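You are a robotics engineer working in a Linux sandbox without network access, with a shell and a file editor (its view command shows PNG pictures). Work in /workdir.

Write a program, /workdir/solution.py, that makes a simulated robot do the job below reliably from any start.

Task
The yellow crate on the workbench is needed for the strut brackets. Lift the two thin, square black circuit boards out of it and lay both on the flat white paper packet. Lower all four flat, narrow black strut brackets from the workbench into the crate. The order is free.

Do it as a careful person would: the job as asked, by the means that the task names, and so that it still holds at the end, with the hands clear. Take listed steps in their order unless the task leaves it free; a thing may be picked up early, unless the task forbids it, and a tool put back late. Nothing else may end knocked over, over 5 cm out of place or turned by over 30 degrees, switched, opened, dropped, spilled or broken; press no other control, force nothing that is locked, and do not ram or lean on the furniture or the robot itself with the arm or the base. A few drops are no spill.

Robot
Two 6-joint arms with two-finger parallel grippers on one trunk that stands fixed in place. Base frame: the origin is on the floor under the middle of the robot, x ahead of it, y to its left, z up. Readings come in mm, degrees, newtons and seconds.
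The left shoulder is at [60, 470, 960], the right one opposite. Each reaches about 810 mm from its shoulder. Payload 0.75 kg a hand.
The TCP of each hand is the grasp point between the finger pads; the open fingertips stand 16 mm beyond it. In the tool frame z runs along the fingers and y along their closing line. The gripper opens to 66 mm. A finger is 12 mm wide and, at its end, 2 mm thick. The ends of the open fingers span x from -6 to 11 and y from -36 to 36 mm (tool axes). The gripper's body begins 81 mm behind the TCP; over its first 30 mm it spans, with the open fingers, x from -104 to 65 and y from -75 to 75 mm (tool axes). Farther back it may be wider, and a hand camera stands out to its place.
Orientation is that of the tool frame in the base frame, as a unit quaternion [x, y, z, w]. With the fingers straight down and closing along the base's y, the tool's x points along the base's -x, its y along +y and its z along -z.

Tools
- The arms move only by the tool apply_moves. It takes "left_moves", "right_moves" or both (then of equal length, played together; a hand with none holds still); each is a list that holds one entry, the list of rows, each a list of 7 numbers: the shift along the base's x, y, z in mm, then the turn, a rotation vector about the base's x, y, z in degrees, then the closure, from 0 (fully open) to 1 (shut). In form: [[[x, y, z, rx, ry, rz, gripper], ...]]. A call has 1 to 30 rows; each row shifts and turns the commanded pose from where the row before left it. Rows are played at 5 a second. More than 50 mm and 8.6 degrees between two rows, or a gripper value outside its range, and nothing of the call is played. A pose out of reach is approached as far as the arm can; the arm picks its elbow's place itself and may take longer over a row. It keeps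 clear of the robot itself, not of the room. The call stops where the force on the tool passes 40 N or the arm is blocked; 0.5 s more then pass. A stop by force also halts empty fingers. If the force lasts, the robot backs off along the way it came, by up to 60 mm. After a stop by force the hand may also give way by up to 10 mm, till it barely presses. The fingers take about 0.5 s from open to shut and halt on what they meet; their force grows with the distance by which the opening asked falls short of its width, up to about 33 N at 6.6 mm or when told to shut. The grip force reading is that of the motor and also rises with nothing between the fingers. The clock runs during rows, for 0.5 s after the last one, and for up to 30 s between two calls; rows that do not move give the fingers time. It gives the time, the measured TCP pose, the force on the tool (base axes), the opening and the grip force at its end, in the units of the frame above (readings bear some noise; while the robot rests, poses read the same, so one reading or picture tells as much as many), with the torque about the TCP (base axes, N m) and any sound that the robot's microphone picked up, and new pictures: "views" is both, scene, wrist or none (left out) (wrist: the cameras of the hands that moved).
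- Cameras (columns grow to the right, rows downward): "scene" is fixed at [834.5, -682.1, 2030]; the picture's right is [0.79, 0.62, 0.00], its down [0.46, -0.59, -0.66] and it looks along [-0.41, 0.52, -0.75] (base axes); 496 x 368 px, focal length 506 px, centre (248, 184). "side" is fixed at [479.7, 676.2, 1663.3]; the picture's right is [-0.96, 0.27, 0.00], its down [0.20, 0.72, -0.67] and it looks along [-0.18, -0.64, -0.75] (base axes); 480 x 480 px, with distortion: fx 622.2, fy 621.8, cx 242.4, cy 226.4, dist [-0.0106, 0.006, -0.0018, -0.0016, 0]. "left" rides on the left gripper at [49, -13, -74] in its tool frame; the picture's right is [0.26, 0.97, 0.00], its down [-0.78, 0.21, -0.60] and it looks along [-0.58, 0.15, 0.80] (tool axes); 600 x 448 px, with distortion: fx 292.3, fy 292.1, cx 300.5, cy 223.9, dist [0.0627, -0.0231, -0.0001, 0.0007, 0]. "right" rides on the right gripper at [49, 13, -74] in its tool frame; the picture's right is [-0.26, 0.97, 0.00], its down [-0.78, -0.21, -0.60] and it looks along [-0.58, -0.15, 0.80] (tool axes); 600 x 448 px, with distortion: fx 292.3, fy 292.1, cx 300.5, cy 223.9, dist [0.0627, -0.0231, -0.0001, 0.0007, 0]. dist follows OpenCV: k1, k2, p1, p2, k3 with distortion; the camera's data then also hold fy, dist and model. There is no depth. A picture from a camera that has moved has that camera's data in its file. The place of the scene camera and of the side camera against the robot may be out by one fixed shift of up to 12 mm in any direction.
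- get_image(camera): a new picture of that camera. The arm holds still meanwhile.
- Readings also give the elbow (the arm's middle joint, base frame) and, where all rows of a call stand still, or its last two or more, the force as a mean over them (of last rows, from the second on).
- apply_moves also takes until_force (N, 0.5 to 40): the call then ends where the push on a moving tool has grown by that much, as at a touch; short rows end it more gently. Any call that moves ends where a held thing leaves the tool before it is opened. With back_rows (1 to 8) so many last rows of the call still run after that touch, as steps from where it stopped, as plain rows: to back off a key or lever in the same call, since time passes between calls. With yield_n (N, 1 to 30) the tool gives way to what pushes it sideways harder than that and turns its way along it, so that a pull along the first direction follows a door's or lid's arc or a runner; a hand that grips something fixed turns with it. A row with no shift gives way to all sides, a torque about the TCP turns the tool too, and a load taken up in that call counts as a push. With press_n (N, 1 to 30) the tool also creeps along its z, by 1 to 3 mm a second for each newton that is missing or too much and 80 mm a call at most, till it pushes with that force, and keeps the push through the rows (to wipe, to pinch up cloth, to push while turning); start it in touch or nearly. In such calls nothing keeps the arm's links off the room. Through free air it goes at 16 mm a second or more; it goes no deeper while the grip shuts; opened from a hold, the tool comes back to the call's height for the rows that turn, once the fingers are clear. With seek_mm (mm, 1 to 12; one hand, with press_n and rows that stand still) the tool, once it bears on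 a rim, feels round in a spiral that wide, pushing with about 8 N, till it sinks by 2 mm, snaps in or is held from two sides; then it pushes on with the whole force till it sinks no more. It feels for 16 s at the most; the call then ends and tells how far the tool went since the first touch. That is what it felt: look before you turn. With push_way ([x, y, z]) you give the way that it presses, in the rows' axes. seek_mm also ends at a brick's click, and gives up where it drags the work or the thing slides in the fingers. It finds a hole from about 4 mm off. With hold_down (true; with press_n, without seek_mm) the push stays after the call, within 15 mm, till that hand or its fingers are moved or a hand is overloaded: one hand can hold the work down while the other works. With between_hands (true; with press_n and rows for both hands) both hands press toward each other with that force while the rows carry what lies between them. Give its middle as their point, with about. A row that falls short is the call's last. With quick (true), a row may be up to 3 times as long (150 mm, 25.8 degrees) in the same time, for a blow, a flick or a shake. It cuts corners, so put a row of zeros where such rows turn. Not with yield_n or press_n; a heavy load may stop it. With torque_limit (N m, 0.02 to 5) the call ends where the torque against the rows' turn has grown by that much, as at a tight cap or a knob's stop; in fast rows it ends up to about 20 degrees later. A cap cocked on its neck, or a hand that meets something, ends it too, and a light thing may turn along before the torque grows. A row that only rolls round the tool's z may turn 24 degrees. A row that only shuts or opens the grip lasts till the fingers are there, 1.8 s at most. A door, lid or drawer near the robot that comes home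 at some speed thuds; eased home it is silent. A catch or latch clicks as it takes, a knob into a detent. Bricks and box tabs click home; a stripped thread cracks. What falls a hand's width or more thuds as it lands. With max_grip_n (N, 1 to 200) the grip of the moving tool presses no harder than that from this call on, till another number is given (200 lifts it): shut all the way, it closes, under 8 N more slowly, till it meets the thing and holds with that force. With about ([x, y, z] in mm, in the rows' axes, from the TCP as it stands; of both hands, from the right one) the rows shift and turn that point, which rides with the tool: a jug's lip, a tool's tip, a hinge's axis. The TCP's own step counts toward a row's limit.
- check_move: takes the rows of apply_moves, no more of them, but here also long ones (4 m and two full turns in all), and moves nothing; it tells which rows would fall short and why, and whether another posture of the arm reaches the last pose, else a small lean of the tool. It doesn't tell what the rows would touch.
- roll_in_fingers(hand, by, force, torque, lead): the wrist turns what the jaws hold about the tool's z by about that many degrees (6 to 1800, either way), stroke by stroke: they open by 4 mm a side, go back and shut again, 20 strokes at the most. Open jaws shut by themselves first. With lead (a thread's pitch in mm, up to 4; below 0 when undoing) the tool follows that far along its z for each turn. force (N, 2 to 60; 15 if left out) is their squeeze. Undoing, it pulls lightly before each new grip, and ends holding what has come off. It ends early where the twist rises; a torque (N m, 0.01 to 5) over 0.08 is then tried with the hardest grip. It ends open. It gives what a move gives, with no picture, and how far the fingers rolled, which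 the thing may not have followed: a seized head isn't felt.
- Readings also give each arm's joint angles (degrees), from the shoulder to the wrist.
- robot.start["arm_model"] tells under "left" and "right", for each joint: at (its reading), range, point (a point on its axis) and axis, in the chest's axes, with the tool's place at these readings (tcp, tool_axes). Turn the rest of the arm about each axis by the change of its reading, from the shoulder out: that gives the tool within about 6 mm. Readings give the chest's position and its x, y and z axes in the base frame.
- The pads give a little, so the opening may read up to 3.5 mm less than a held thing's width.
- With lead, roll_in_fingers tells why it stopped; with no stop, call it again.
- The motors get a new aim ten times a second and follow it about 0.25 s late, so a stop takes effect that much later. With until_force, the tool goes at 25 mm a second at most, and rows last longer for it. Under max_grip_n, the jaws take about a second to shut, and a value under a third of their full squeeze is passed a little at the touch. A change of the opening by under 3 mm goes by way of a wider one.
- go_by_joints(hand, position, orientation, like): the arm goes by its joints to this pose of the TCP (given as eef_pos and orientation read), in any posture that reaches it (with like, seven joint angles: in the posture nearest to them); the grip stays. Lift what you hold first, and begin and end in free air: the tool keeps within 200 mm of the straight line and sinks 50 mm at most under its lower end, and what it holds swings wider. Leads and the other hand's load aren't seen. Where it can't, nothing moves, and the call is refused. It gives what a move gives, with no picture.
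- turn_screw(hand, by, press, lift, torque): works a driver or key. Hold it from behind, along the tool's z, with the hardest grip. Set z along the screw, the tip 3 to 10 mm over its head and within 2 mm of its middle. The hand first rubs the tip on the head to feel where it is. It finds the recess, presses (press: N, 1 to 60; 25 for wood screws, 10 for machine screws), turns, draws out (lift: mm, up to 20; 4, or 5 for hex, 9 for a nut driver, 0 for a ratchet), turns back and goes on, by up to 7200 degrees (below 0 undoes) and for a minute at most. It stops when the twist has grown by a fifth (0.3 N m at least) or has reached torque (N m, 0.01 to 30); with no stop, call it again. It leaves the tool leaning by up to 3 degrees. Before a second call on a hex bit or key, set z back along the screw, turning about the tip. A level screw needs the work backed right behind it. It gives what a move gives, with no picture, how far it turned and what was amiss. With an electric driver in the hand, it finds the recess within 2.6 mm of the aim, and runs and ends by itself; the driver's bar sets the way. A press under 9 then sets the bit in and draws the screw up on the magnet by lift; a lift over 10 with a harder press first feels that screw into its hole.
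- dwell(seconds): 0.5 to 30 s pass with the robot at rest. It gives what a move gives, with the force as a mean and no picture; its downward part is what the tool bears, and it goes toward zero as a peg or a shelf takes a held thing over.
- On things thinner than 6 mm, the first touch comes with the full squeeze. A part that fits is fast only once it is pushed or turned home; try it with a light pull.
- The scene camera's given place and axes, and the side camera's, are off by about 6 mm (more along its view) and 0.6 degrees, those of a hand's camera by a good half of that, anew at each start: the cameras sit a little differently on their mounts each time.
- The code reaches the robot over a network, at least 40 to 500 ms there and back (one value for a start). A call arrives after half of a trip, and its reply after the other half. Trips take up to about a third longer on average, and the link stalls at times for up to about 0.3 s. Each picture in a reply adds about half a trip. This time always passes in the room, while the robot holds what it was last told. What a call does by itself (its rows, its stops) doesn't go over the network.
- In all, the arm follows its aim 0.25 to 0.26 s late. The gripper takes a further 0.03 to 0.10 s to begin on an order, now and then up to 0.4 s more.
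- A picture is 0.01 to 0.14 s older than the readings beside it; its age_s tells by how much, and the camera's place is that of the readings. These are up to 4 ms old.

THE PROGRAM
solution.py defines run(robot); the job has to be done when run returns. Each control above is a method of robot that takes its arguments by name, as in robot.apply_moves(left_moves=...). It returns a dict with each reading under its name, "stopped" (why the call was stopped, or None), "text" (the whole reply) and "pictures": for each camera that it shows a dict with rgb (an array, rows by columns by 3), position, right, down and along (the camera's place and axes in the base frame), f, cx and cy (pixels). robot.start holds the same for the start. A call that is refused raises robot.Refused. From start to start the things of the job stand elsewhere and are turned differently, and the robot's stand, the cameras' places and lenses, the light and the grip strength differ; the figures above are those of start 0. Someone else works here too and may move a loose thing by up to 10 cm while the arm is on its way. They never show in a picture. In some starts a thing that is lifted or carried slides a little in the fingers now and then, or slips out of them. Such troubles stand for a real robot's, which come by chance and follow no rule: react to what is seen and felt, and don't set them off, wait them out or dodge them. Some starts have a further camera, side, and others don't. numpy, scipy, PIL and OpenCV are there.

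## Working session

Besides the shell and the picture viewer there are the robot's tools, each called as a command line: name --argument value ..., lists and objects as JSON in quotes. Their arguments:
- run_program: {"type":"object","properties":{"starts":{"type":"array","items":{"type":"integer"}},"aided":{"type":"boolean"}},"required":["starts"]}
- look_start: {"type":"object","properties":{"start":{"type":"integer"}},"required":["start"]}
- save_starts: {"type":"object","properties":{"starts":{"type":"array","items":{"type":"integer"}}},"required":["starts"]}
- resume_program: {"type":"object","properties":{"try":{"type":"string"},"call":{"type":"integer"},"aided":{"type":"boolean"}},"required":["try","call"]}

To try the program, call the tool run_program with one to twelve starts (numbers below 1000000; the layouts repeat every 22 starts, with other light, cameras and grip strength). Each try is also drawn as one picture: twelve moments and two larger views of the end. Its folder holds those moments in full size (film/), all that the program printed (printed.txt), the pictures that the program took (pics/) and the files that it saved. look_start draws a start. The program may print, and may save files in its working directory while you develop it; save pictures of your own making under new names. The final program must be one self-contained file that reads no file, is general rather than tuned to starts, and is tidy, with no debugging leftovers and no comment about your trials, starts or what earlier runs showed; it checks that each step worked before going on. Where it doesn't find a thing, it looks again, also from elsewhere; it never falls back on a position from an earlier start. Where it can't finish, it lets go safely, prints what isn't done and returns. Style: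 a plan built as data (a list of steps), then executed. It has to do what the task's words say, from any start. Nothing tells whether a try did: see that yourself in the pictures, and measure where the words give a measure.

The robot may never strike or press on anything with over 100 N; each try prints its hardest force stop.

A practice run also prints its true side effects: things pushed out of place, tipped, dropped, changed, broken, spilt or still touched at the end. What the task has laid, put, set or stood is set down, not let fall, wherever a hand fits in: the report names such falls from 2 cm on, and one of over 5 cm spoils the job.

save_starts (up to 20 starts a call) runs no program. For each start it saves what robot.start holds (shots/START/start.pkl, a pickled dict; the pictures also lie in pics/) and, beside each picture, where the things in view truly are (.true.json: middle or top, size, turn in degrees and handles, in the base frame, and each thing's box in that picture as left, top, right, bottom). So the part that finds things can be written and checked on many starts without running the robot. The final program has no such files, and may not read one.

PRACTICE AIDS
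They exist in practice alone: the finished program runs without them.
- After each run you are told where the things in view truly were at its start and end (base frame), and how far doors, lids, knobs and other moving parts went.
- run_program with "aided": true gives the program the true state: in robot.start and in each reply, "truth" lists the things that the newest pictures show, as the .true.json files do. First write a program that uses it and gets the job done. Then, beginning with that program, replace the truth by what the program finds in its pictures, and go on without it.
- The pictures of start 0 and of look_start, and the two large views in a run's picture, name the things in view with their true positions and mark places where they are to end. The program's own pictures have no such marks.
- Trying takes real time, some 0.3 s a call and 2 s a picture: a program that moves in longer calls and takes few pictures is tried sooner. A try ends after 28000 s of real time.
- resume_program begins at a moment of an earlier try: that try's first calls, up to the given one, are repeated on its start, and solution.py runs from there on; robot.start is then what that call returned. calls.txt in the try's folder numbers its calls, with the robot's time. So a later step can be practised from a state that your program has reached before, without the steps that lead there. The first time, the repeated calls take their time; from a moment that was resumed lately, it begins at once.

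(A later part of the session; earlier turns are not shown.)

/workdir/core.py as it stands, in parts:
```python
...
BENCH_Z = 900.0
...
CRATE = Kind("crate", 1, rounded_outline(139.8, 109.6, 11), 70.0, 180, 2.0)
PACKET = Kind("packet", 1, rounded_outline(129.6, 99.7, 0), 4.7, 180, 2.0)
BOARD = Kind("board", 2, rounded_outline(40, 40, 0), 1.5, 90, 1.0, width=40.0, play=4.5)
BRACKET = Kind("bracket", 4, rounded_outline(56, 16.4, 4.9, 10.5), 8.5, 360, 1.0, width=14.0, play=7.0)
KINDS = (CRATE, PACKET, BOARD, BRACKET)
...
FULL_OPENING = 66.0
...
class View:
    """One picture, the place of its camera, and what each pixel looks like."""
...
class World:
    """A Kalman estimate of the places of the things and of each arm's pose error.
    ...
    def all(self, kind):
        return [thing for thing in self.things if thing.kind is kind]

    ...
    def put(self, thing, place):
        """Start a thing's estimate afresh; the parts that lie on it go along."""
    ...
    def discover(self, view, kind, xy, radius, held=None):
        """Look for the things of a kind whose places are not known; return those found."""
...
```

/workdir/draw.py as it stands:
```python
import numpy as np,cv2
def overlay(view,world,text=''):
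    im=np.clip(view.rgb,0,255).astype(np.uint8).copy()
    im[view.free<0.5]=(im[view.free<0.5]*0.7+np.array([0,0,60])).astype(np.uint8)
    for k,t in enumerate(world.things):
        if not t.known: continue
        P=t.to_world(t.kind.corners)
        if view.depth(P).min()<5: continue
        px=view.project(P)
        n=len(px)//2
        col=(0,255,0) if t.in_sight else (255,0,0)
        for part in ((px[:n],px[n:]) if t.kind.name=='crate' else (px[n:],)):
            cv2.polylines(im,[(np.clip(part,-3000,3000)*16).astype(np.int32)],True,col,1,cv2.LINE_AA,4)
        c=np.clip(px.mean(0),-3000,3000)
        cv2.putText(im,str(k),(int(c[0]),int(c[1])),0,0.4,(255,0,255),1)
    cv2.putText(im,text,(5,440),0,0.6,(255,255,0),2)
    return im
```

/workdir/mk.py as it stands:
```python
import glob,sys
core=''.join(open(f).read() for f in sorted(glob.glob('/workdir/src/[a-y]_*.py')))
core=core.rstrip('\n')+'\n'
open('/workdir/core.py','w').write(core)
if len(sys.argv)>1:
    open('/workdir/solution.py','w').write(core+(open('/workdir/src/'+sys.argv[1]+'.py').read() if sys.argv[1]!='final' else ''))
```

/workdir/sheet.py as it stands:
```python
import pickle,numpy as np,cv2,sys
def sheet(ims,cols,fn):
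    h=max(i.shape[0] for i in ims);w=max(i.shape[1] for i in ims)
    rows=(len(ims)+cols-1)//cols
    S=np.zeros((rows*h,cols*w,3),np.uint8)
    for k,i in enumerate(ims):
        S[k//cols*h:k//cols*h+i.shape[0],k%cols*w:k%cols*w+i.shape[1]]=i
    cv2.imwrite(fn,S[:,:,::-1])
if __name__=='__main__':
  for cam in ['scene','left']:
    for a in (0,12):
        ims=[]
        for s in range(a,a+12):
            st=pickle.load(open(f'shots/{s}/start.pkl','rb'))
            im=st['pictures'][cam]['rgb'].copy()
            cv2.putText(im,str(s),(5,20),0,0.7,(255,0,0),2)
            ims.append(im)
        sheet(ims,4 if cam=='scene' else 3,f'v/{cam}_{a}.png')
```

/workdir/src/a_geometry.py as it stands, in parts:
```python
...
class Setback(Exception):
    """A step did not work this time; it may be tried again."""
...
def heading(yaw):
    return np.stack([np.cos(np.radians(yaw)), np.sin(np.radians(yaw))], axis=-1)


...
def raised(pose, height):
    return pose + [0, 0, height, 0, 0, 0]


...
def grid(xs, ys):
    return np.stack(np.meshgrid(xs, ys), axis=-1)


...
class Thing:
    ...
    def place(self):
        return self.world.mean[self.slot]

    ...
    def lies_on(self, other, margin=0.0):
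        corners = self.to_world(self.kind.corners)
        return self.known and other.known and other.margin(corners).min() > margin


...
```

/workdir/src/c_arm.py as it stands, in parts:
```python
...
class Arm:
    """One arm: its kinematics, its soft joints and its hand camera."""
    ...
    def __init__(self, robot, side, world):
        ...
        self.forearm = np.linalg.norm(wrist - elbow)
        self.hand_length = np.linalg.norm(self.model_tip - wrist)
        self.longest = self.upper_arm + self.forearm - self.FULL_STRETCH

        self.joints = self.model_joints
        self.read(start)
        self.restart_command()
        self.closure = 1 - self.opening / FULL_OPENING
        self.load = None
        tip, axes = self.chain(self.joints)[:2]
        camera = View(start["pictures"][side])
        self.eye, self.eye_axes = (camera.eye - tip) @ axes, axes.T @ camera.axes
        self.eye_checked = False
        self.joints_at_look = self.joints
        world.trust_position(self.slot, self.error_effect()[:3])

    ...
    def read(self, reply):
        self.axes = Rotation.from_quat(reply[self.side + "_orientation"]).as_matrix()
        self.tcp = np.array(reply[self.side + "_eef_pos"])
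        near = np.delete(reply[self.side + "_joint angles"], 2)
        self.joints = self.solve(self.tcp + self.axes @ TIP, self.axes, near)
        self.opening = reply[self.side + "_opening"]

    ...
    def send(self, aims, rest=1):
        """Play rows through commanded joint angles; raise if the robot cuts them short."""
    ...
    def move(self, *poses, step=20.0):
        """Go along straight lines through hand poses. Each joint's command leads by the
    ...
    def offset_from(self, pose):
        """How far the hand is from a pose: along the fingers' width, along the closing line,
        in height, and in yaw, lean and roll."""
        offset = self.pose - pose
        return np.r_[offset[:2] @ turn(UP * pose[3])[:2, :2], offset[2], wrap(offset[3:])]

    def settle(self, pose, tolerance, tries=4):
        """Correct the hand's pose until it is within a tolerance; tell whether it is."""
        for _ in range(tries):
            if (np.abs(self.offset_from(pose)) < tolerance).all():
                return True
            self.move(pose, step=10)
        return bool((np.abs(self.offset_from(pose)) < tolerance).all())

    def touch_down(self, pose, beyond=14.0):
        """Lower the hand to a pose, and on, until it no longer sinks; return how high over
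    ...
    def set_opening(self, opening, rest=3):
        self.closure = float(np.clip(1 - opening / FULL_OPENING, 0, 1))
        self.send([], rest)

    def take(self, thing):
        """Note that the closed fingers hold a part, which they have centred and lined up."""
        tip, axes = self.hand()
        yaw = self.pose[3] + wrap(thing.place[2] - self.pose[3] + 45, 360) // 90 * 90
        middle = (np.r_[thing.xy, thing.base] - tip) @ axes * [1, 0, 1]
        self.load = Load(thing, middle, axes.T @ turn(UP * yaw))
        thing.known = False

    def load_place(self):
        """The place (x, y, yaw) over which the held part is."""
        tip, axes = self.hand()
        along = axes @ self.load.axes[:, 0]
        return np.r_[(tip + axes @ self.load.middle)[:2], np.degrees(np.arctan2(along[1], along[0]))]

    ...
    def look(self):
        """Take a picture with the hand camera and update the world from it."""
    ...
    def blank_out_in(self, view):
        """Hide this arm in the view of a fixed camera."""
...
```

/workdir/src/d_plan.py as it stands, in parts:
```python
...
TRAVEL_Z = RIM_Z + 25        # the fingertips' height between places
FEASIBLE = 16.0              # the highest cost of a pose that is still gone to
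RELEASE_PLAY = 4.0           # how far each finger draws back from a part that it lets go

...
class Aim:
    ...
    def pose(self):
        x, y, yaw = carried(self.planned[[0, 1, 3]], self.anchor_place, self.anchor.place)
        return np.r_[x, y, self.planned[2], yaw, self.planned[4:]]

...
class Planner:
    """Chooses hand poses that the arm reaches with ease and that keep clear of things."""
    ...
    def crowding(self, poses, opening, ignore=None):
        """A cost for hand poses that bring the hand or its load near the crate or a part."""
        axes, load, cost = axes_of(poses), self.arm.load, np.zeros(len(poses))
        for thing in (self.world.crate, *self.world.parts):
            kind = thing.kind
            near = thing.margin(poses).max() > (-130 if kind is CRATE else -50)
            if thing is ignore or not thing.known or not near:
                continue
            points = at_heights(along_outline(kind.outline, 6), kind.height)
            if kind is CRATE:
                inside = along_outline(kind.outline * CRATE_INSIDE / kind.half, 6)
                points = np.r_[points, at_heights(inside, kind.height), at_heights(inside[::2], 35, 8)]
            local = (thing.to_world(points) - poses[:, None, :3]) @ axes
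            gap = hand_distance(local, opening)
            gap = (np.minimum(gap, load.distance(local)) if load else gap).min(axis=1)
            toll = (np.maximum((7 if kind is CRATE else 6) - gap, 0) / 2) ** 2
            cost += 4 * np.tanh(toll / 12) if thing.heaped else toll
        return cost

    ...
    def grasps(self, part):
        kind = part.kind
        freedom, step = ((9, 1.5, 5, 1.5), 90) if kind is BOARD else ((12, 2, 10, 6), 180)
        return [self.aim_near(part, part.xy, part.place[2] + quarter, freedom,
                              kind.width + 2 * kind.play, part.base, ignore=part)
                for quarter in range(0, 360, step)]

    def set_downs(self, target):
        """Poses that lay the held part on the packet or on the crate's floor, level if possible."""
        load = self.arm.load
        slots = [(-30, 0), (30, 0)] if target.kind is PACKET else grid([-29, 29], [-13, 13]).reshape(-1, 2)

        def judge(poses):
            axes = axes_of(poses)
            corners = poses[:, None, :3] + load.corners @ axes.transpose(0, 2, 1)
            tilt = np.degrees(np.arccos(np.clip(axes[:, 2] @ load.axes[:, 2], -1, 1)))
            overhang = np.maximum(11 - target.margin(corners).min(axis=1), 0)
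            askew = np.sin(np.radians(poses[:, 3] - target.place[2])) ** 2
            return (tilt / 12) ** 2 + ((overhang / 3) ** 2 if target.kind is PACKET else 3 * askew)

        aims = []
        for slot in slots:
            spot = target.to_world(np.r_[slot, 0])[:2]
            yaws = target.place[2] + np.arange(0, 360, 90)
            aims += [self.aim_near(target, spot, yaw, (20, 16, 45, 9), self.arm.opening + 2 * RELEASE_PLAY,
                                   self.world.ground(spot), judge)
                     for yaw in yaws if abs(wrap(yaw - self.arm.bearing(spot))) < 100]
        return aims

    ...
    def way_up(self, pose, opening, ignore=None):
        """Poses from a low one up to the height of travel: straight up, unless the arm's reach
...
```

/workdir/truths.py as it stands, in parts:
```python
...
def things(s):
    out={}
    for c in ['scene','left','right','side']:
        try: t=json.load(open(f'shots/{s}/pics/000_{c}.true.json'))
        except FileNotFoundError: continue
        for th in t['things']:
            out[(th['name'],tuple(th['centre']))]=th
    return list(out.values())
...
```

```bash
cd /workdir && python3 - <<'E'
s=open('src/d_plan.py').read()
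s=s.replace("RELEASE_PLAY = 4.0           # how far each finger draws back from a part that it lets go","RELEASE = 7.0                # how far the jaws open to let a part go")
s=s.replace("self.arm.opening + 2 * RELEASE_PLAY","self.arm.opening + RELEASE")
s=s.replace("grid([-29, 29], [-13, 13])","grid([-30, 30], [-22, 22])").replace("(20, 16, 45, 9)","(20, 22 if target.kind is CRATE else 16, 45, 9)")
s=s.replace("""            toll = (np.maximum((7 if kind is CRATE else 6) - gap, 0) / 2) ** 2
            cost += 4 * np.tanh(toll / 12) if thing.heaped else toll
""","""            toll = (np.maximum(6.5 - gap, 0) / 2) ** 2
            cost += 4 * np.tanh(toll / 16) if thing.heaped else toll
""")
open('src/d_plan.py','w').write(s)
E
cat > src/e_job.py <<'E'

# --------------------------------------------------------------------------------------- job

# How close the hand comes to its aim before it touches down: along the fingers' width, along
# the closing line, in height, in yaw, in lean and in roll.
TOLERANCE = np.array([3.0, 1.0, 4.0, 2.0, 3.0, 0.8])
LOOK_HEIGHTS = (42.0, 14.0)      # over the aim, on the way down


class Job:
    """The actions that the plan is made of."""

    def __init__(self, robot):
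        self.robot, self.world = robot, World()
        self.arms = [Arm(robot, side, self.world) for side in ("left", "right")]
        self.arm = self.planner = None
        self.crate_shift = 0.0
        self.reviewed = False

    # ---- getting about

    def rise(self, ignore=None):
        arm = self.arm
        if arm.pose[2] < TRAVEL_Z - 12:
            arm.move(*self.planner.way_up(arm.pose, arm.opening, ignore)[1:], step=15)

    def travel(self, pose):
        self.rise()
        self.arm.move(pose, step=30)

    def approach(self, options):
        """Bring the hand to just over the best of some aims, checking by eye on the way down."""
        arm = self.arm
        for _ in range(4):
            aim = min(options(), key=lambda aim: aim.cost)
            if aim.cost > FEASIBLE:
                raise Setback(f"the hand has no room at the {aim.anchor.kind.name}")
            ignore = None if arm.load else aim.anchor
            self.travel(self.planner.way_up(aim.pose, aim.opening, ignore)[-1])
            if not arm.load:
                arm.set_opening(aim.opening)
            for height in LOOK_HEIGHTS:
                arm.look()
                if aim.stale:
                    break
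                way = self.planner.way_up(aim.pose, aim.opening, ignore)
                arm.move(*[pose for pose in way[::-1]
                           if aim.pose[2] + height - 1 < pose[2] < arm.pose[2] + 7], step=10)
            else:
                arm.look()
                if not aim.stale:
                    if not aim.anchor.in_sight and not arm.load:
                        aim.anchor.known = False
                        raise Setback(f"the {aim.anchor.kind.name} is not under the hand")
                    arm.settle(raised(aim.pose, LOOK_HEIGHTS[-1]), TOLERANCE)
                    return aim
        raise Setback(f"the {aim.anchor.kind.name} keeps turning up elsewhere")

    # ---- finding things

    def scan_room(self):
        """Find roughly, with the fixed cameras, the things whose places are not known."""
        world = self.world
        for camera in ("side", "scene"):
            if camera in self.robot.start["pictures"]:
                view = View(self.robot.get_image(camera=camera)["pictures"][camera])
                for arm in self.arms:
                    arm.blank_out_in(view)
                world.discover(view, CRATE, np.array([450.0, 0.0]), 600)
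                for kind in KINDS[1:] if world.crate.known else ():
                    world.discover(view, kind, world.crate.xy, 420 if kind is PACKET else 320,
                                   self.arm and self.arm.load and self.arm.load.thing)

    def look_at(self, xy, height=150.0, swing=0.0):
        self.travel(self.planner.lookout(xy, height, swing))
        if not self.arm.load and self.arm.opening < FULL_OPENING - 3:
            self.arm.set_opening(FULL_OPENING)
        self.arm.look()

    def find(self, things):
        """Those of some things whose places are known; if none is, look round until one is."""
        world = self.world
        last = things[0].xy
        near = [(last, 140, 0), (world.crate.xy, 130, 0), (world.crate.xy, 130, -45),
                (world.crate.xy, 130, 45), (last, 200, -30), (last, 200, 30)]
        around = [(last + 120 * heading(angle), 180, 0) for angle in range(0, 360, 60)]
        for lookout in [*near, None, *around]:
            if any(thing.known for thing in things):
                break
            if lookout:
                self.look_at(*lookout)
            else:
                self.travel(self.arm.rest_pose)
                self.scan_room()
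        found = [thing for thing in things if thing.known]
        if not found:
            raise Setback(f"no {things[0].kind.name} is to be seen")
        return found

    def choose_arm(self):
        """See where the work is, take the arm nearer to it, and move the other one away."""
        world = self.world
        self.scan_room()
        if not (world.crate.known and world.packet.known):
            for arm in self.arms:
                arm.move(arm.rest_pose, step=30)
            self.scan_room()
        if not world.crate.known:
            raise Setback("the crate is not to be seen")
        places = np.array([thing.xy for thing in world.things if thing.known])
        nearer, farther = sorted(self.arms, key=lambda arm: np.linalg.norm(
            places - arm.shoulder[:2], axis=1).max())
        if np.linalg.norm(farther.pose[:2] - farther.rest_pose[:2]) > 50:
            farther.move(farther.rest_pose, step=30)
        self.arm, self.planner = nearer, Planner(nearer)

    def survey(self):
        """Look the work over with the hand camera, which also shows the arm's own error."""
        world = self.world
        crate = world.crate.xy
        beside = world.packet.xy if world.packet.known else crate + [150, 0]
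        for thing in world.things:
            if not thing.known:
                world.mean[thing.slot][:2] = crate if thing.kind is BOARD else (crate + beside) / 2
            thing.known = False
        brackets = np.mean([bracket.xy for bracket in world.all(BRACKET)], axis=0)
        self.look_at(brackets, 170, -20)
        self.look_at(brackets, 110, 25)
        self.look_at(beside, 130, 0)
        self.look_at(crate, 140, -25)
        self.find([world.crate])
        self.find([world.packet])
        if not self.arm.eye_checked:
            raise Setback("the hand camera has not seen its fingertips clearly")

    # ---- handling

    def pick(self, parts):
        arm = self.arm
        aim = self.approach(lambda: [aim for part in self.find(parts) for aim in self.planner.grasps(part)])
        part = aim.anchor
        if arm.touch_down(aim.pose) > 4:
            raise Setback(f"a finger came down on something beside the {part.kind.name}")
        arm.set_opening(0, rest=4)
        if abs(arm.opening + 2 - part.kind.width) > 5:
            arm.set_opening(aim.opening)
            raise Setback(f"the fingers missed the {part.kind.name}")
        arm.take(part)
        self.rise()

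    def set_down(self, target):
        arm = self.arm
        aim = self.approach(lambda: self.planner.set_downs(*self.find([target])))
        part = arm.load.thing
        arm.touch_down(aim.pose)
        self.world.put(part, arm.load_place())
        arm.load = None
        arm.set_opening(aim.opening)
        self.rise(part)
        arm.look()

    def waiting(self, kind, target):
        return [part for part in self.world.all(kind) if not part.lies_on(target, -5)]

    def transfer(self, kind, target):
        """Bring one more part of a kind to its target."""
        if not self.arm.load:
            self.find([target])
            self.pick(self.waiting(kind, target))
        self.set_down(target)

    def recover(self):
        """After a setback: note a part that has left the fingers, and get the hand clear."""
        arm = self.arm
        if arm and arm.load:
            arm.send([], rest=3)
            if abs(arm.opening + 2 - arm.load.thing.kind.width) > 5:
                self.world.mean[arm.load.thing.slot] = arm.load_place()
                arm.load = None
        if arm:
            self.rise()

    def withdraw(self):
        self.travel(self.arm.start_pose)


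class Step(NamedTuple):
    name: str
    action: Callable
    is_done: Callable
    attempts: int = 3


def make_plan(job):
    world = job.world

    def transfers(kind, target, words):
        return [Step(words.format(number), lambda: job.transfer(kind, target),
                     lambda number=number: len(job.waiting(kind, target)) <= kind.count - number, 6)
                for number in range(1, kind.count + 1)]

    return [
        Step("find the work and choose an arm", job.choose_arm, lambda: job.arm is not None),
        Step("look the work over", job.survey,
             lambda: job.arm.eye_checked and world.crate.known and world.packet.known),
        *transfers(BOARD, world.packet, "lay board {} on the packet"),
        *transfers(BRACKET, world.crate, "lower bracket {} into the crate"),
        Step("withdraw the hand", job.withdraw, lambda: job.arm.pose[2] > 1120),
    ]


def carry_out(step, job):
    for _ in range(step.attempts):
        if step.is_done():
            return True
        try:
            step.action()
        except (Setback, job.robot.Refused) as setback:
            print(f"{step.name}: {setback}")
            try:
                job.recover()
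            except (Setback, job.robot.Refused) as setback:
                print(f"{step.name}: {setback}")
    return step.is_done()


def run(robot):
    job = Job(robot)
    for step in make_plan(job):
        if not carry_out(step, job):
            print("Not done:", step.name)
            return
    print("Done.")
E
python3 - <<'E'
s=open('/workdir/src/c_arm.py').read()
s=s.replace("""        self.load = None
        tip, axes""","""        self.load = None
        self.start_pose = self.pose
        self.rest_pose = np.array([self.shoulder[0] + 240, self.shoulder[1], BENCH_Z + 240, 0, 0, 0])
        tip, axes""")
open('/workdir/src/c_arm.py','w').write(s)
E
cat > src/z_debug.py <<'E'


# ================= development tail
import sys, time, pickle, traceback
sys.path.insert(0, '/workdir')
from draw import overlay
np.set_printoptions(precision=1, suppress=True, linewidth=220)
NAMES = {'yellow crate': CRATE, 'white packet': PACKET, 'square sensor board': BOARD, 'strut bracket': BRACKET}
DBG = dict(n=0, t=0.0, calls=0, log=[])
def _wrap(cls, name, after):
    f = getattr(cls, name)
    def g(self, *a, **k):
        r = f(self, *a, **k)
        after(self, r, *a, **k)
        return r
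    setattr(cls, name, g)
def P(*a): print('[%d %.0fs]' % (DBG['calls'], DBG['t']), *a)
def _read(self, r, reply):
    DBG['t'] = reply['time_s']; self.reply = reply
_wrap(Arm, 'read', _read)
def _look(self, view):
    DBG['n'] += 1
    cv2.imwrite('o%03d.jpg' % DBG['n'], overlay(view, self.world, str(DBG['n']))[:, :, ::-1])
    P('look', DBG['n'], self.pose.round().astype(int), ''.join('-ks'[t.known + t.in_sight] for t in self.world.things),
      ' '.join('%s%.2f/%.2f' % q for q in DBG.pop('q', [])))
_wrap(Arm, 'look', _look)
def _follow(self, m, view, thing):
    if m: DBG.setdefault('q', []).append((thing.kind.name[:2], m.quality, m.in_view))
_wrap(World, 'follow', _follow)
def _disc(self, found, *a):
    for t in found: P('  discovered', t.kind.name, self.things.index(t), t.place)
_wrap(World, 'discover', _disc)
_wrap(Arm, 'move', lambda self, r, *poses, **k: P('  move', len(poses), poses[-1], 'off', self.offset_from(poses[-1])))
_wrap(Arm, 'touch_down', lambda self, r, pose, **k: P('  touch', '%.1f' % r, 'off', self.offset_from(pose), 'F', self.reply[self.side + '_wrist_force']))
_wrap(Arm, 'set_opening', lambda self, r, o, **k: P('  opening', '%.1f' % o, self.opening, self.reply[self.side + '_grasp_force']))
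_wrap(Job, 'approach', lambda self, aim, o: P(' aim', aim.anchor.kind.name, self.world.things.index(aim.anchor), aim.pose, 'cost %.1f' % aim.cost))
_wrap(Job, 'set_down', lambda self, r, t: P('PLACED', [t.place.round().tolist() for t in self.world.things]))
class Proxy:
    def __init__(s, robot): s._r = robot
    def __getattr__(s, n):
        v = getattr(s._r, n)
        if n in ('start', 'Refused'): return v
        def f(**k):
            DBG['calls'] += 1
            r = v(**k)
            DBG['log'].append((n, k, r))
            if r.get('stopped') or 'sound' in r: P('  STOP', r.get('stopped'), r.get('sound'))
            return r
        return f
_run = run
def run(robot):
    DBG['log'].append(('start', {}, robot.start))
    t0 = time.time()
    try: _run(Proxy(robot))
    except Exception: traceback.print_exc(file=sys.stdout)
    pickle.dump(DBG['log'], open('log.pkl', 'wb'))
    P('real time %.0f' % (time.time() - t0))
E
python3 mk.py z_debug && python3 t4.py 2 12 | cut -c1-120
```

```text
[ 0.   0.1 -1. ] [0.9 0.3] [-0.3  0.9]
== 2 lookout [ 365.8  -52.4 1050.    53.8    9.2    0. ]
boa 3.0/0.1 415 -20 906 0 11 0 top 0 0 6 7 | 0.1/0.1 9 10 0 at 29 -1 -82 top 0 0 7 3 0.7s
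boa 3.0/0.1 363 -20 905 0 3 0 top 0 0 3 5 | 1.6/0.3 15 13 2 at -27 -8 -76 top -2 -2 8 3 0.5s
bra 0.0/0.0 419 -206 901 56 8 0 top 0 0 0 0 | 0.6/0.1 0 9 0 at 28 -11 0 top -2 -2 5 6 1.0s
bra 0.4/0.9 475 -136 901 54 6 -1 top 0 0 0 0 | 0.8/0.0 1 7 3 at -30 13 1 top 0 0 3 5 0.9s
bra 0.3/0.0 470 -184 901 54 8 2 top 0 0 0 0 | 1.8/0.8 -1 12 5 at 33 17 0 top -2 -2 4 6 0.8s
bra 0.6/0.0 427 -153 901 -39 8 0 top 0 0 0 0 | 2.8/0.9 1 2 -7 at -32 -18 0 top -2 -2 4 6 0.8s
== 12 lookout [ 408.2  -60.7 1050.    49.9   13.6    0. ]
boa 3.6/0.3 419 -20 906 0 9 0 top -2 -2 7 8 | 1.6/0.3 30 17 0 at -30 -17 88 top -3 -1 9 0 0.8s
boa 4.4/2.5 467 -20 906 0 18 0 top -4 -4 7 8 | 1.2/0.2 28 20 0 at 28 -11 86 top 0 0 9 -1 0.5s
bra 0.1/0.0 469 -207 901 56 8 0 top 0 0 0 0 | 1.0/0.4 1 9 -3 at -24 -13 1 top -4 -5 6 7 1.0s
bra 0.2/0.0 518 -187 901 53 9 1 top 0 0 0 0 | 1.7/0.5 -1 10 6 at -17 17 0 top 0 0 5 7 0.9s
bra 0.0/0.8 522 -140 901 54 8 0 top 0 0 7 -2 | 3.0/1.8 11 17 1 at 36 3 11 top -6 -7 7 5 0.9s
bra 0.6/0.0 477 -153 901 -39 8 0 top 0 0 0 1 | 5.2/4.5 1 8 -4 at -25 -14 0 top -6 -7 6 7 0.8s
```

run_program --starts '[2]' --aided true

```text
start 2: the program ran to its end; ended at 117 s after 72 calls; force stops 0; side effects: none; picture: runs/005_start2/film.png
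truly, at the start (base frame, mm): square sensor board middle [364.0, -20.0, 907.0], turned -90.0 degrees; white packet middle [566.0, -156.0, 902.0], turned -179.0 degrees; square sensor board middle [415.0, -20.0, 908.0], turned -90.0 degrees; strut bracket middle [427.0, -153.0, 904.0], turned 141.0 degrees; yellow crate middle [389.0, -20.0, 936.0], turned -90.0 degrees; strut bracket middle [472.0, -140.0, 904.0], turned -126.0 degrees; strut bracket middle [470.0, -183.0, 904.0], turned -127.0 degrees; strut bracket middle [419.0, -206.0, 904.0], turned -124.0 degrees
truly, at the end (base frame, mm): square sensor board middle [361.0, -30.0, 906.0], turned -85.0 degrees; white packet middle [566.0, -156.0, 902.0], turned -179.0 degrees; square sensor board middle [411.0, -26.0, 906.0], turned -85.0 degrees; strut bracket middle [427.0, -153.0, 904.0], turned 141.0 degrees; yellow crate middle [385.0, -28.0, 935.0], turned -85.0 degrees; strut bracket middle [472.0, -140.0, 904.0], turned -126.0 degrees; strut bracket middle [470.0, -183.0, 904.0], turned -127.0 degrees; strut bracket middle [419.0, -206.0, 904.0], turned -124.0 degrees; nut bag middle [549.0, 35.0, 909.0], turned -63.0 degrees; lock nut middle [557.0, -8.0, 902.0], turned -90.0 degrees; lock nut middle [565.0, 0.0, 902.0], turned -70.0 degrees; parachute pod middle [803.0, -68.0, 955.0], turned -62.0 degrees; round pod lid middle [803.0, -68.0, 1014.0], turned -62.0 degrees
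[47 75s]   opening 49.0 48.9 0.0
[48 75s] look 19 [ 422  -23 1000    7   18    7] -kk-sssk br0.86/0.96 br0.74/0.75 br0.76/1.00
[49 78s]   move 5 [422.3 -22.9 942.9   7.1  13.2   2.1] off [0.4 0.5 3.  0.1 0.2 0.4]
[50 78s] look 20 [423 -22 946   7  13   2] -kk--kkk 
[51 81s]   move 3 [422.3 -22.9 914.9   7.1  12.1   1.1] off [ 1.2  0.   1.8 -0.3  0.5  0.2]
[52 81s] look 21 [424 -23 917   7  13   1] -kk--kkk 
lay board 1 on the packet: the board is not under the hand
[53 84s]   move 6 [423.5 -22.7 995.    6.8  18.    6.5] off [ 1.2 -1.7 -4.4 -0.2 -0.4 -0.6]
[54 86s]   move 1 [ 394.8  -49.4 1040.    51.    11.9    0. ] off [ 1.6  0.7  0.2  0.3 -0.1  0.6]
[55 88s]   opening 66.0 65.9 0.1
[56 88s]   discovered crate 0 [389.4 -29.7   5. ]
[56 88s]   discovered board 2 [421.6 -23.6  10. ]
[56 88s]   discovered board 3 [371.6 -29.6   5. ]
[56 88s] look 22 [ 395  -47 1041   51   12    0] ssss-ssk pa0.92/0.59 br0.84/0.48 br0.87/0.96
[57 92s]   move 1 [417.5 -28.6 995.    7.1  15.9   5.1] off [-1.9 -0.4  2.4  0.3  0.3 -0.1]
[58 93s]   opening 49.0 48.9 0.2
[59 93s]   discovered bracket 4 [ 431.1 -154.4  135. ]
[59 93s] look 23 [416 -28 996   7  17   6] sksksssk cr0.88/0.46 bo0.90/1.00 br0.76/0.91 br0.74/0.91
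[60 96s]   move 5 [420.2 -26.1 947.6   6.9  11.6   1. ] off [ 0.   0.2  1.5 -0.1  0.3  0.5]
[61 96s] look 24 [420 -26 949   7  12   1] -kkk-kkk 
[62 99s]   move 3 [422.1 -23.8 919.6   6.9  11.6   1. ] off [ 1.5 -0.3 -0.2 -0.1  0.1 -0.2]
[63 99s] look 25 [424 -24 919   7  12   1] -kkk-kkk 
lay board 1 on the packet: the board is not under the hand
[64 102s]   move 6 [423.6 -23.9 995.    6.7  17.    6. ] off [ 1.5  0.2 -8.   0.3 -0.4 -0.7]
[65 106s]   move 1 [371.8 -30.2 995.   97.2   8.8  -1. ] off [-0.4  0.1  8.4 -0.1  0.6  1. ]
[66 107s]   opening 49.0 48.9 0.1
[67 107s]   discovered crate 0 [396.7 -30.   10. ]
[67 107s]   discovered board 2 [422.  -22.7  10. ]
[67 107s] look 26 [ 372  -31 1004   97    9    0] skss-kkk bo0.87/1.00
[68 111s]   move 5 [376.8 -32.2 942.7  97.1   7.7   0. ] off [ 1.2  1.1  8.   0.3  0.1 -0.2]
[69 111s] look 27 [375 -31 950  97   8   0] skss-kkk cr0.83/0.36 bo0.91/0.88 bo0.88/1.00
[70 114s]   move 4 [372.  -28.9 914.7  97.1   7.7   0. ] off [-0.3 -1.   5.1  0.   0.   0. ]
[71 114s] look 28 [373 -29 920  97   8   0] -kkk-kkk 
lay board 1 on the packet: the board is not under the hand
[72 117s]   move 6 [373.1 -29.  995.   97.1   9.9  -1.9] off [ 1.9  1.2 -6.   0.3 -0.2  0.1]
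Not done: lay board 1 on the packet
[72 117s] real time 177
```

```bash
cd /workdir && head -70 runs/005_start2/printed.txt | cut -c1-170; cat > sh.py <<'E'
import sys,cv2,glob
from sheet import sheet
d=sys.argv[1];ns=[int(x) for x in sys.argv[2:]]
ims=[cv2.imread(f'runs/{d}/o{n:03d}.jpg')[:,:,::-1] for n in ns]
if len(ims)>4: ims=[cv2.resize(i,(450,336),interpolation=cv2.INTER_AREA) for i in ims]
sheet(ims,3 if len(ims)>4 else 2,'v/s.png')
E
python3 sh.py 005_start2 4 5 6 7 24 28
```

```text
[1 0s]   discovered crate 0 [376. -12.   0.]
[1 0s]   discovered packet 1 [ 560. -150.  -90.]
[1 0s]   discovered board 2 [354. -10.   0.]
[1 0s]   discovered bracket 4 [ 419.  -148.   142.5]
[1 0s]   discovered bracket 5 [ 463.  -179.  -127.5]
[1 0s]   discovered bracket 6 [ 465.  -134.  -127.5]
[1 0s]   discovered bracket 7 [ 411.  -202.  -127.5]
[3 6s]   move 1 [ 421.6 -172.2 1070.    18.7    1.3    0. ] off [-0.3 -0.6 -2.5 -0.1 -0.3  0.2]
[4 6s]   discovered packet 1 [ 560.3 -159.4  -85. ]
[4 6s]   discovered bracket 4 [ 424.3 -159.4  142.5]
[4 6s]   discovered bracket 5 [ 467.3 -189.4 -127.5]
[4 6s]   discovered bracket 7 [ 417.3 -212.4 -120. ]
[4 6s]   discovered bracket 6 [ 468.3 -145.4 -127.5]
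[4 6s] look 1 [ 423 -171 1069   19    2    1] -s--ssss 
[5 9s]   move 1 [ 442.9 -161.5 1010.    63.7   -2.5    0. ] off [-0.  -0.3 -0.9  0.2 -0.   0.9]
[6 9s] look 2 [ 444 -162 1009   64   -3    1] -s--sss- pa0.94/0.48 br0.89/1.00 br0.88/1.00 br0.87/1.00
[7 13s]   move 1 [ 523.8 -173.9 1030.    32.6   13.9    0. ] off [-1.2  0.2 -4.2  0.1 -0.4 -0. ]
[8 13s] look 3 [ 522 -174 1026   33   14    0] -s--kkk- pa0.90/0.91
[9 16s]   move 1 [ 349.   -32.2 1040.    30.4   10.4    0. ] off [ 0.2  2.   2.4  0.3  0.8 -0.1]
[10 16s]   discovered crate 0 [381.7 -24.4   0. ]
[10 16s]   discovered board 3 [367.4 -21.6   0. ]
[10 16s]   discovered board 2 [418.4 -19.6   0. ]
[10 16s] look 4 [ 347  -30 1044   30   10    0] sksssss- br0.87/1.00 br0.79/1.00 br0.78/0.79
look the work over: the hand camera has not seen its fingertips clearly
[11 20s]   move 1 [ 434.8 -152.3 1070.    19.2    6.9    0. ] off [-0.5 -0.4  3.9 -0.1  0.4 -0. ]
[12 20s]   discovered packet 1 [ 566.7 -159.5  -90. ]
[12 20s]   discovered bracket 5 [ 471.7 -185.5 -127.5]
[12 20s]   discovered bracket 6 [ 473.7 -141.5 -127.5]
[12 20s]   discovered bracket 4 [ 427.7 -155.5  142.5]
[12 20s] look 5 [ 435 -153 1073   19    8    0] -s--sss- 
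[13 24s]   move 1 [ 459.8 -145.4 1010.    64.2    2.5    0. ] off [-1.4 -0.1 -2.5 -0.5 -0.8  0.9]
[14 24s] look 6 [ 460 -147 1006   64    2    1] -s--sss- pa0.92/0.73 br0.91/1.00 br0.85/0.87 br0.88/1.00
[15 26s]   move 1 [ 533.1 -176.8 1030.    31.8   14.1    0. ] off [ 0.  -0.4 -3.1  0.3 -0.  -0.2]
[16 26s] look 7 [ 533 -177 1027   32   14    0] -s--kkk- pa0.90/0.93
[17 30s]   move 1 [ 359.   -39.9 1040.    28.7   10.6    0. ] off [ 0.9  0.3  2.1 -0.1  0.5  0.3]
[18 30s]   discovered crate 0 [382.8 -24.   -0. ]
[18 30s]   discovered board 3 [368.7 -22.2  -0. ]
[18 30s]   discovered board 2 [420.7 -21.2  -0. ]
[18 30s]   discovered bracket 7 [ 421.7 -208.2   52.5]
[18 30s] look 8 [ 359  -39 1043   29   11    1] skssssss br0.87/1.00 br0.81/1.00 br0.78/0.99
[19 33s]   move 1 [367.7 -23.7 995.    0.5   8.1   3.6] off [-1.3 -1.1  1.8  0.3  0.5 -0.3]
[20 34s]   opening 49.0 48.9 0.0
[21 34s] look 9 [366 -25 993   1   8   3] sksskkks cr0.83/0.60 bo0.87/1.00 bo0.91/1.00 br0.78/0.59
[22 37s]   move 5 [367.8 -23.7 947.2   0.5   5.5  -0.1] off [-0.7  0.3 -1.1 -0.3  0.4  0. ]
[23 37s] look 10 [367 -23 946   0   5   0] sksskkkk cr0.83/0.49 bo0.81/1.00 bo0.87/1.00
[24 40s]   move 3 [370.2 -20.4 919.2   0.4   5.5  -0.1] off [ 0.5 -1.9  0.6  0.3  0.2 -0.1]
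[25 40s] look 11 [371 -22 920   1   6   0] -kkkkkkk 
lay board 1 on the packet: the board is not under the hand
[26 42s]   move 6 [370.7 -22.3 995.    0.7   9.3   4.7] off [ 0.9  0.9 -4.9 -0.1 -0.5 -0.3]
[27 46s]   move 1 [419.  -20.6 995.   90.2  17.1  -5.6] off [-0.7 -0.3  3.1 -0.4  0.2  1.1]
[28 47s]   opening 49.0 48.9 0.0
[29 47s] look 12 [420 -21 999  90  17  -5] -kk-kkkk 
[30 51s]   move 5 [419.  -20.6 942.9  90.2  12.5  -1.9] off [ 0.  -0.3  3.9  0.4  0.1  0. ]
[31 51s] look 13 [419 -21 947  91  13  -2] -kk-kkkk 
[32 53s]   move 3 [419.  -20.6 914.9  90.2  11.3  -0.9] off [ 1.7  1.9  5.   0.8  0.4 -0.1]
[33 53s] look 14 [417 -19 920  91  12  -1] -kk-kkkk 
lay board 1 on the packet: the board is not under the hand
[34 56s]   move 6 [417.1 -18.9 995.   90.9  17.5  -5.8] off [ 0.3 -0.4 -8.7 -0.5 -0.8  0.7]
[35 58s]   move 1 [ 391.4  -46.9 1040.    51.4   11.9    0. ] off [ 1.5 -2.  -0.3 -0.2  0.9 -0.2]
[36 60s]   opening 66.0 65.9 0.1
[37 60s]   discovered crate 0 [390.9 -27.8   5. ]
[37 60s]   discovered board 2 [422.8 -22.9   5. ]
[37 60s]   discovered board 3 [371.8 -28.9   5. ]
[37 60s] look 15 [ 393  -46 1041   51   13    0] sssskssk pa0.91/0.61 br0.85/0.46 br0.87/0.94
[38 63s]   move 1 [373.3 -29.  995.    7.    8.    3.3] off [ 0.2  0.1  1.6 -0.2  1.  -0.1]
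[39 65s]   opening 49.0 48.9 0.0
[40 65s] look 16 [373 -29 996   7   9   4] skssskks cr0.83/0.60 bo0.87/1.00 bo0.90/1.00 br0.93/0.74 br0.80/0.78
[41 68s]   move 5 [373.6 -28.4 947.1   6.7   4.9  -0.1] off [-0.4  0.   3.  -0.2  0.5  0.4]
[42 68s] look 17 [373 -29 950   6   5   1] sksskkkk cr0.85/0.50 bo0.83/1.00 bo0.85/1.00
[43 70s]   move 3 [373.6 -28.3 919.1   6.6   4.9  -0.1] off [ 0.1  0.3 -0.3 -0.1 -0.  -0. ]
```

View /workdir/v/s.png

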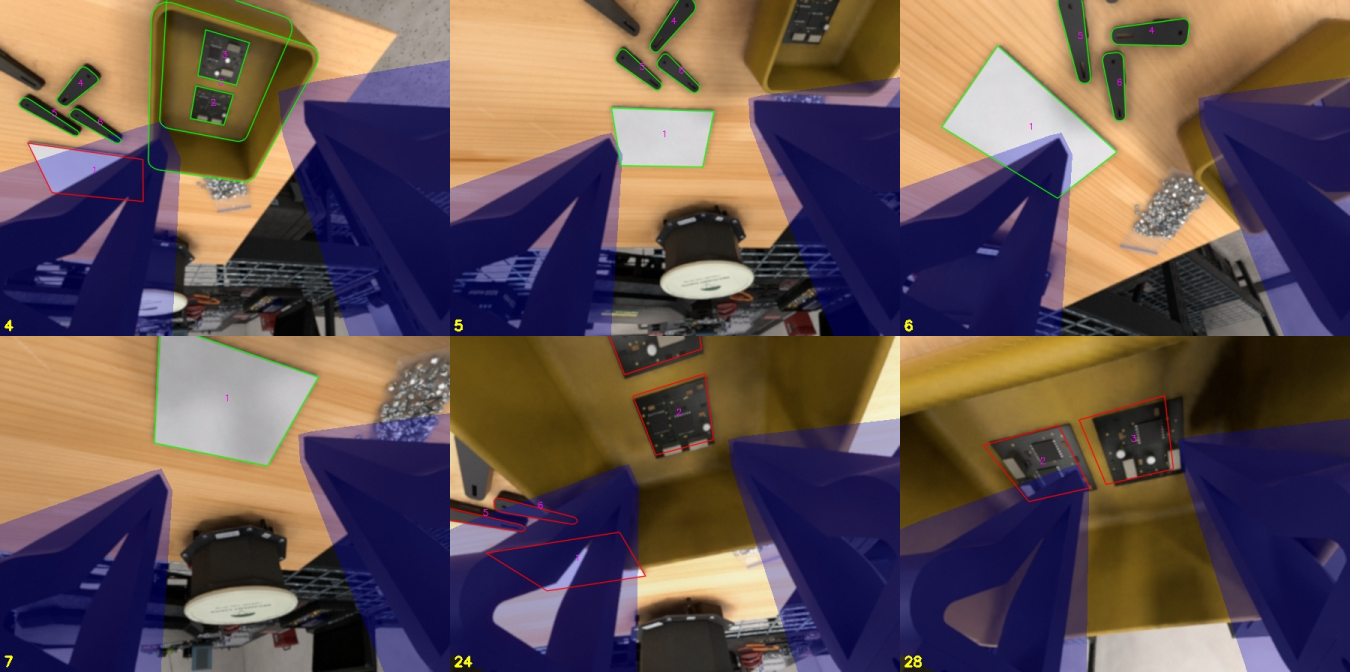

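```bash
cd /workdir && cat > tr.py <<'E'
import pickle,sys,numpy as np
L=pickle.load(open(f'runs/{sys.argv[1]}/log.pkl','rb'))
last=None
for i,(n,k,r) in enumerate(L):
    T=r.get('truth')
    if not T: continue
    s=' '.join('%s(%d,%d,%d,%d t%d)'%(t['name'].split()[-1][:3],*t['centre'],t['yaw'],t['tilt']) for t in sorted(T,key=lambda t:(t['name'],t['centre'])) if any(x in t['name'] for x in sys.argv[2:]))
    if s!=last: print(i,n,s)
    last=s
E
python3 tr.py 005_start2 crate board; python3 - <<'E'
import pickle
L=pickle.load(open('/workdir/runs/005_start2/log.pkl','rb'))
for i in (22,24,26,30,32): print(i,L[i][2]['right_wrist_force'],L[i][2]['right_ft_torque'])
print(L[24][2]['text'])
E
```

```text
0 start boa(364,-20,907,-90 t1) boa(415,-20,908,-90 t1) cra(389,-20,936,-90 t1)
32 apply_moves boa(368,-28,907,-84 t1) boa(418,-23,907,-84 t1) cra(393,-26,936,-84 t1)
33 get_image boa(368,-28,907,-84 t1) boa(418,-23,907,-84 t1) cra(394,-26,936,-83 t1)
34 apply_moves boa(368,-28,907,-84 t1) boa(418,-22,907,-83 t1) cra(393,-25,936,-83 t1)
51 apply_moves boa(368,-28,907,-83 t1) boa(418,-22,907,-83 t1) cra(393,-26,936,-83 t1)
53 apply_moves boa(368,-29,906,-83 t0) boa(418,-23,906,-83 t0) cra(393,-26,935,-83 t0)
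70 apply_moves boa(362,-30,906,-85 t0) boa(412,-25,906,-85 t0) cra(387,-28,935,-85 t0)
71 get_image boa(362,-30,906,-85 t0) boa(412,-25,906,-85 t0) cra(386,-28,935,-85 t0)
72 apply_moves boa(361,-30,906,-85 t0) boa(411,-26,906,-85 t0) cra(385,-28,935,-85 t0)
22 [-1.3, -1.1, 4.2] [-0.29, 0.29, -0.08]
24 [1.6, 3.5, 6.0] [-0.46, 0.12, 0.0]
26 [14.6, 23.2, 5.5] [-0.24, 0.18, 0.0]
30 [-16.6, -18.2, -4.7] [0.27, -0.2, 0.01]
32 [-2.7, -1.0, 8.1] [-0.2, -0.12, 0.01]
time_s: 39.5
left_eef_pos: [300.4, 469.8, 1157.3]
left_orientation: [0.0, 1.0, -0.002, -0.004]
left_wrist_force: [0.8, -0.6, 0.1]
left_ft_torque: [0.03, -0.01, 0.02]
left_opening: 65.9
left_grasp_force: 0.1
left_joint angles: [-0.1, -19.2, 0.0, 91.0, 0.2, 108.8, -0.1]
left_elbow: [17.2, 469.9, 1262.9]
right_eef_pos: [369.9, -25.3, 935.2]
right_orientation: [-0.009, 0.998, -0.018, 0.059]
right_wrist_force: [1.6, 3.5, 6.0]
right_ft_torque: [-0.46, 0.12, 0.0]
right_opening: 48.9
right_grasp_force: 0.0
right_joint angles: [57.6, 39.1, 0.0, 55.0, -6.7, 84.0, 57.2]
right_elbow: [186.0, -271.1, 1155.0]
right joints allow a turn about the tool's z of: [110.0, -230.0]
chest position: [0.0, -0.1, 959.8]
chest axes: [[1.0, 0.0, 0.0], [0.0, 1.0, 0.0], [0.0, 0.0, 1.0]]
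```

```bash
cd /workdir && python3 sh.py 005_start2 10 11 13 14; ls runs/005_start2/film
```

```text
00_0s.png
01_9s.png
02_16s.png
03_30s.png
04_46s.png
05_60s.png
06_65s.png
07_75s.png
08_86s.png
09_99s.png
10_106s.png
11_117s.png
```

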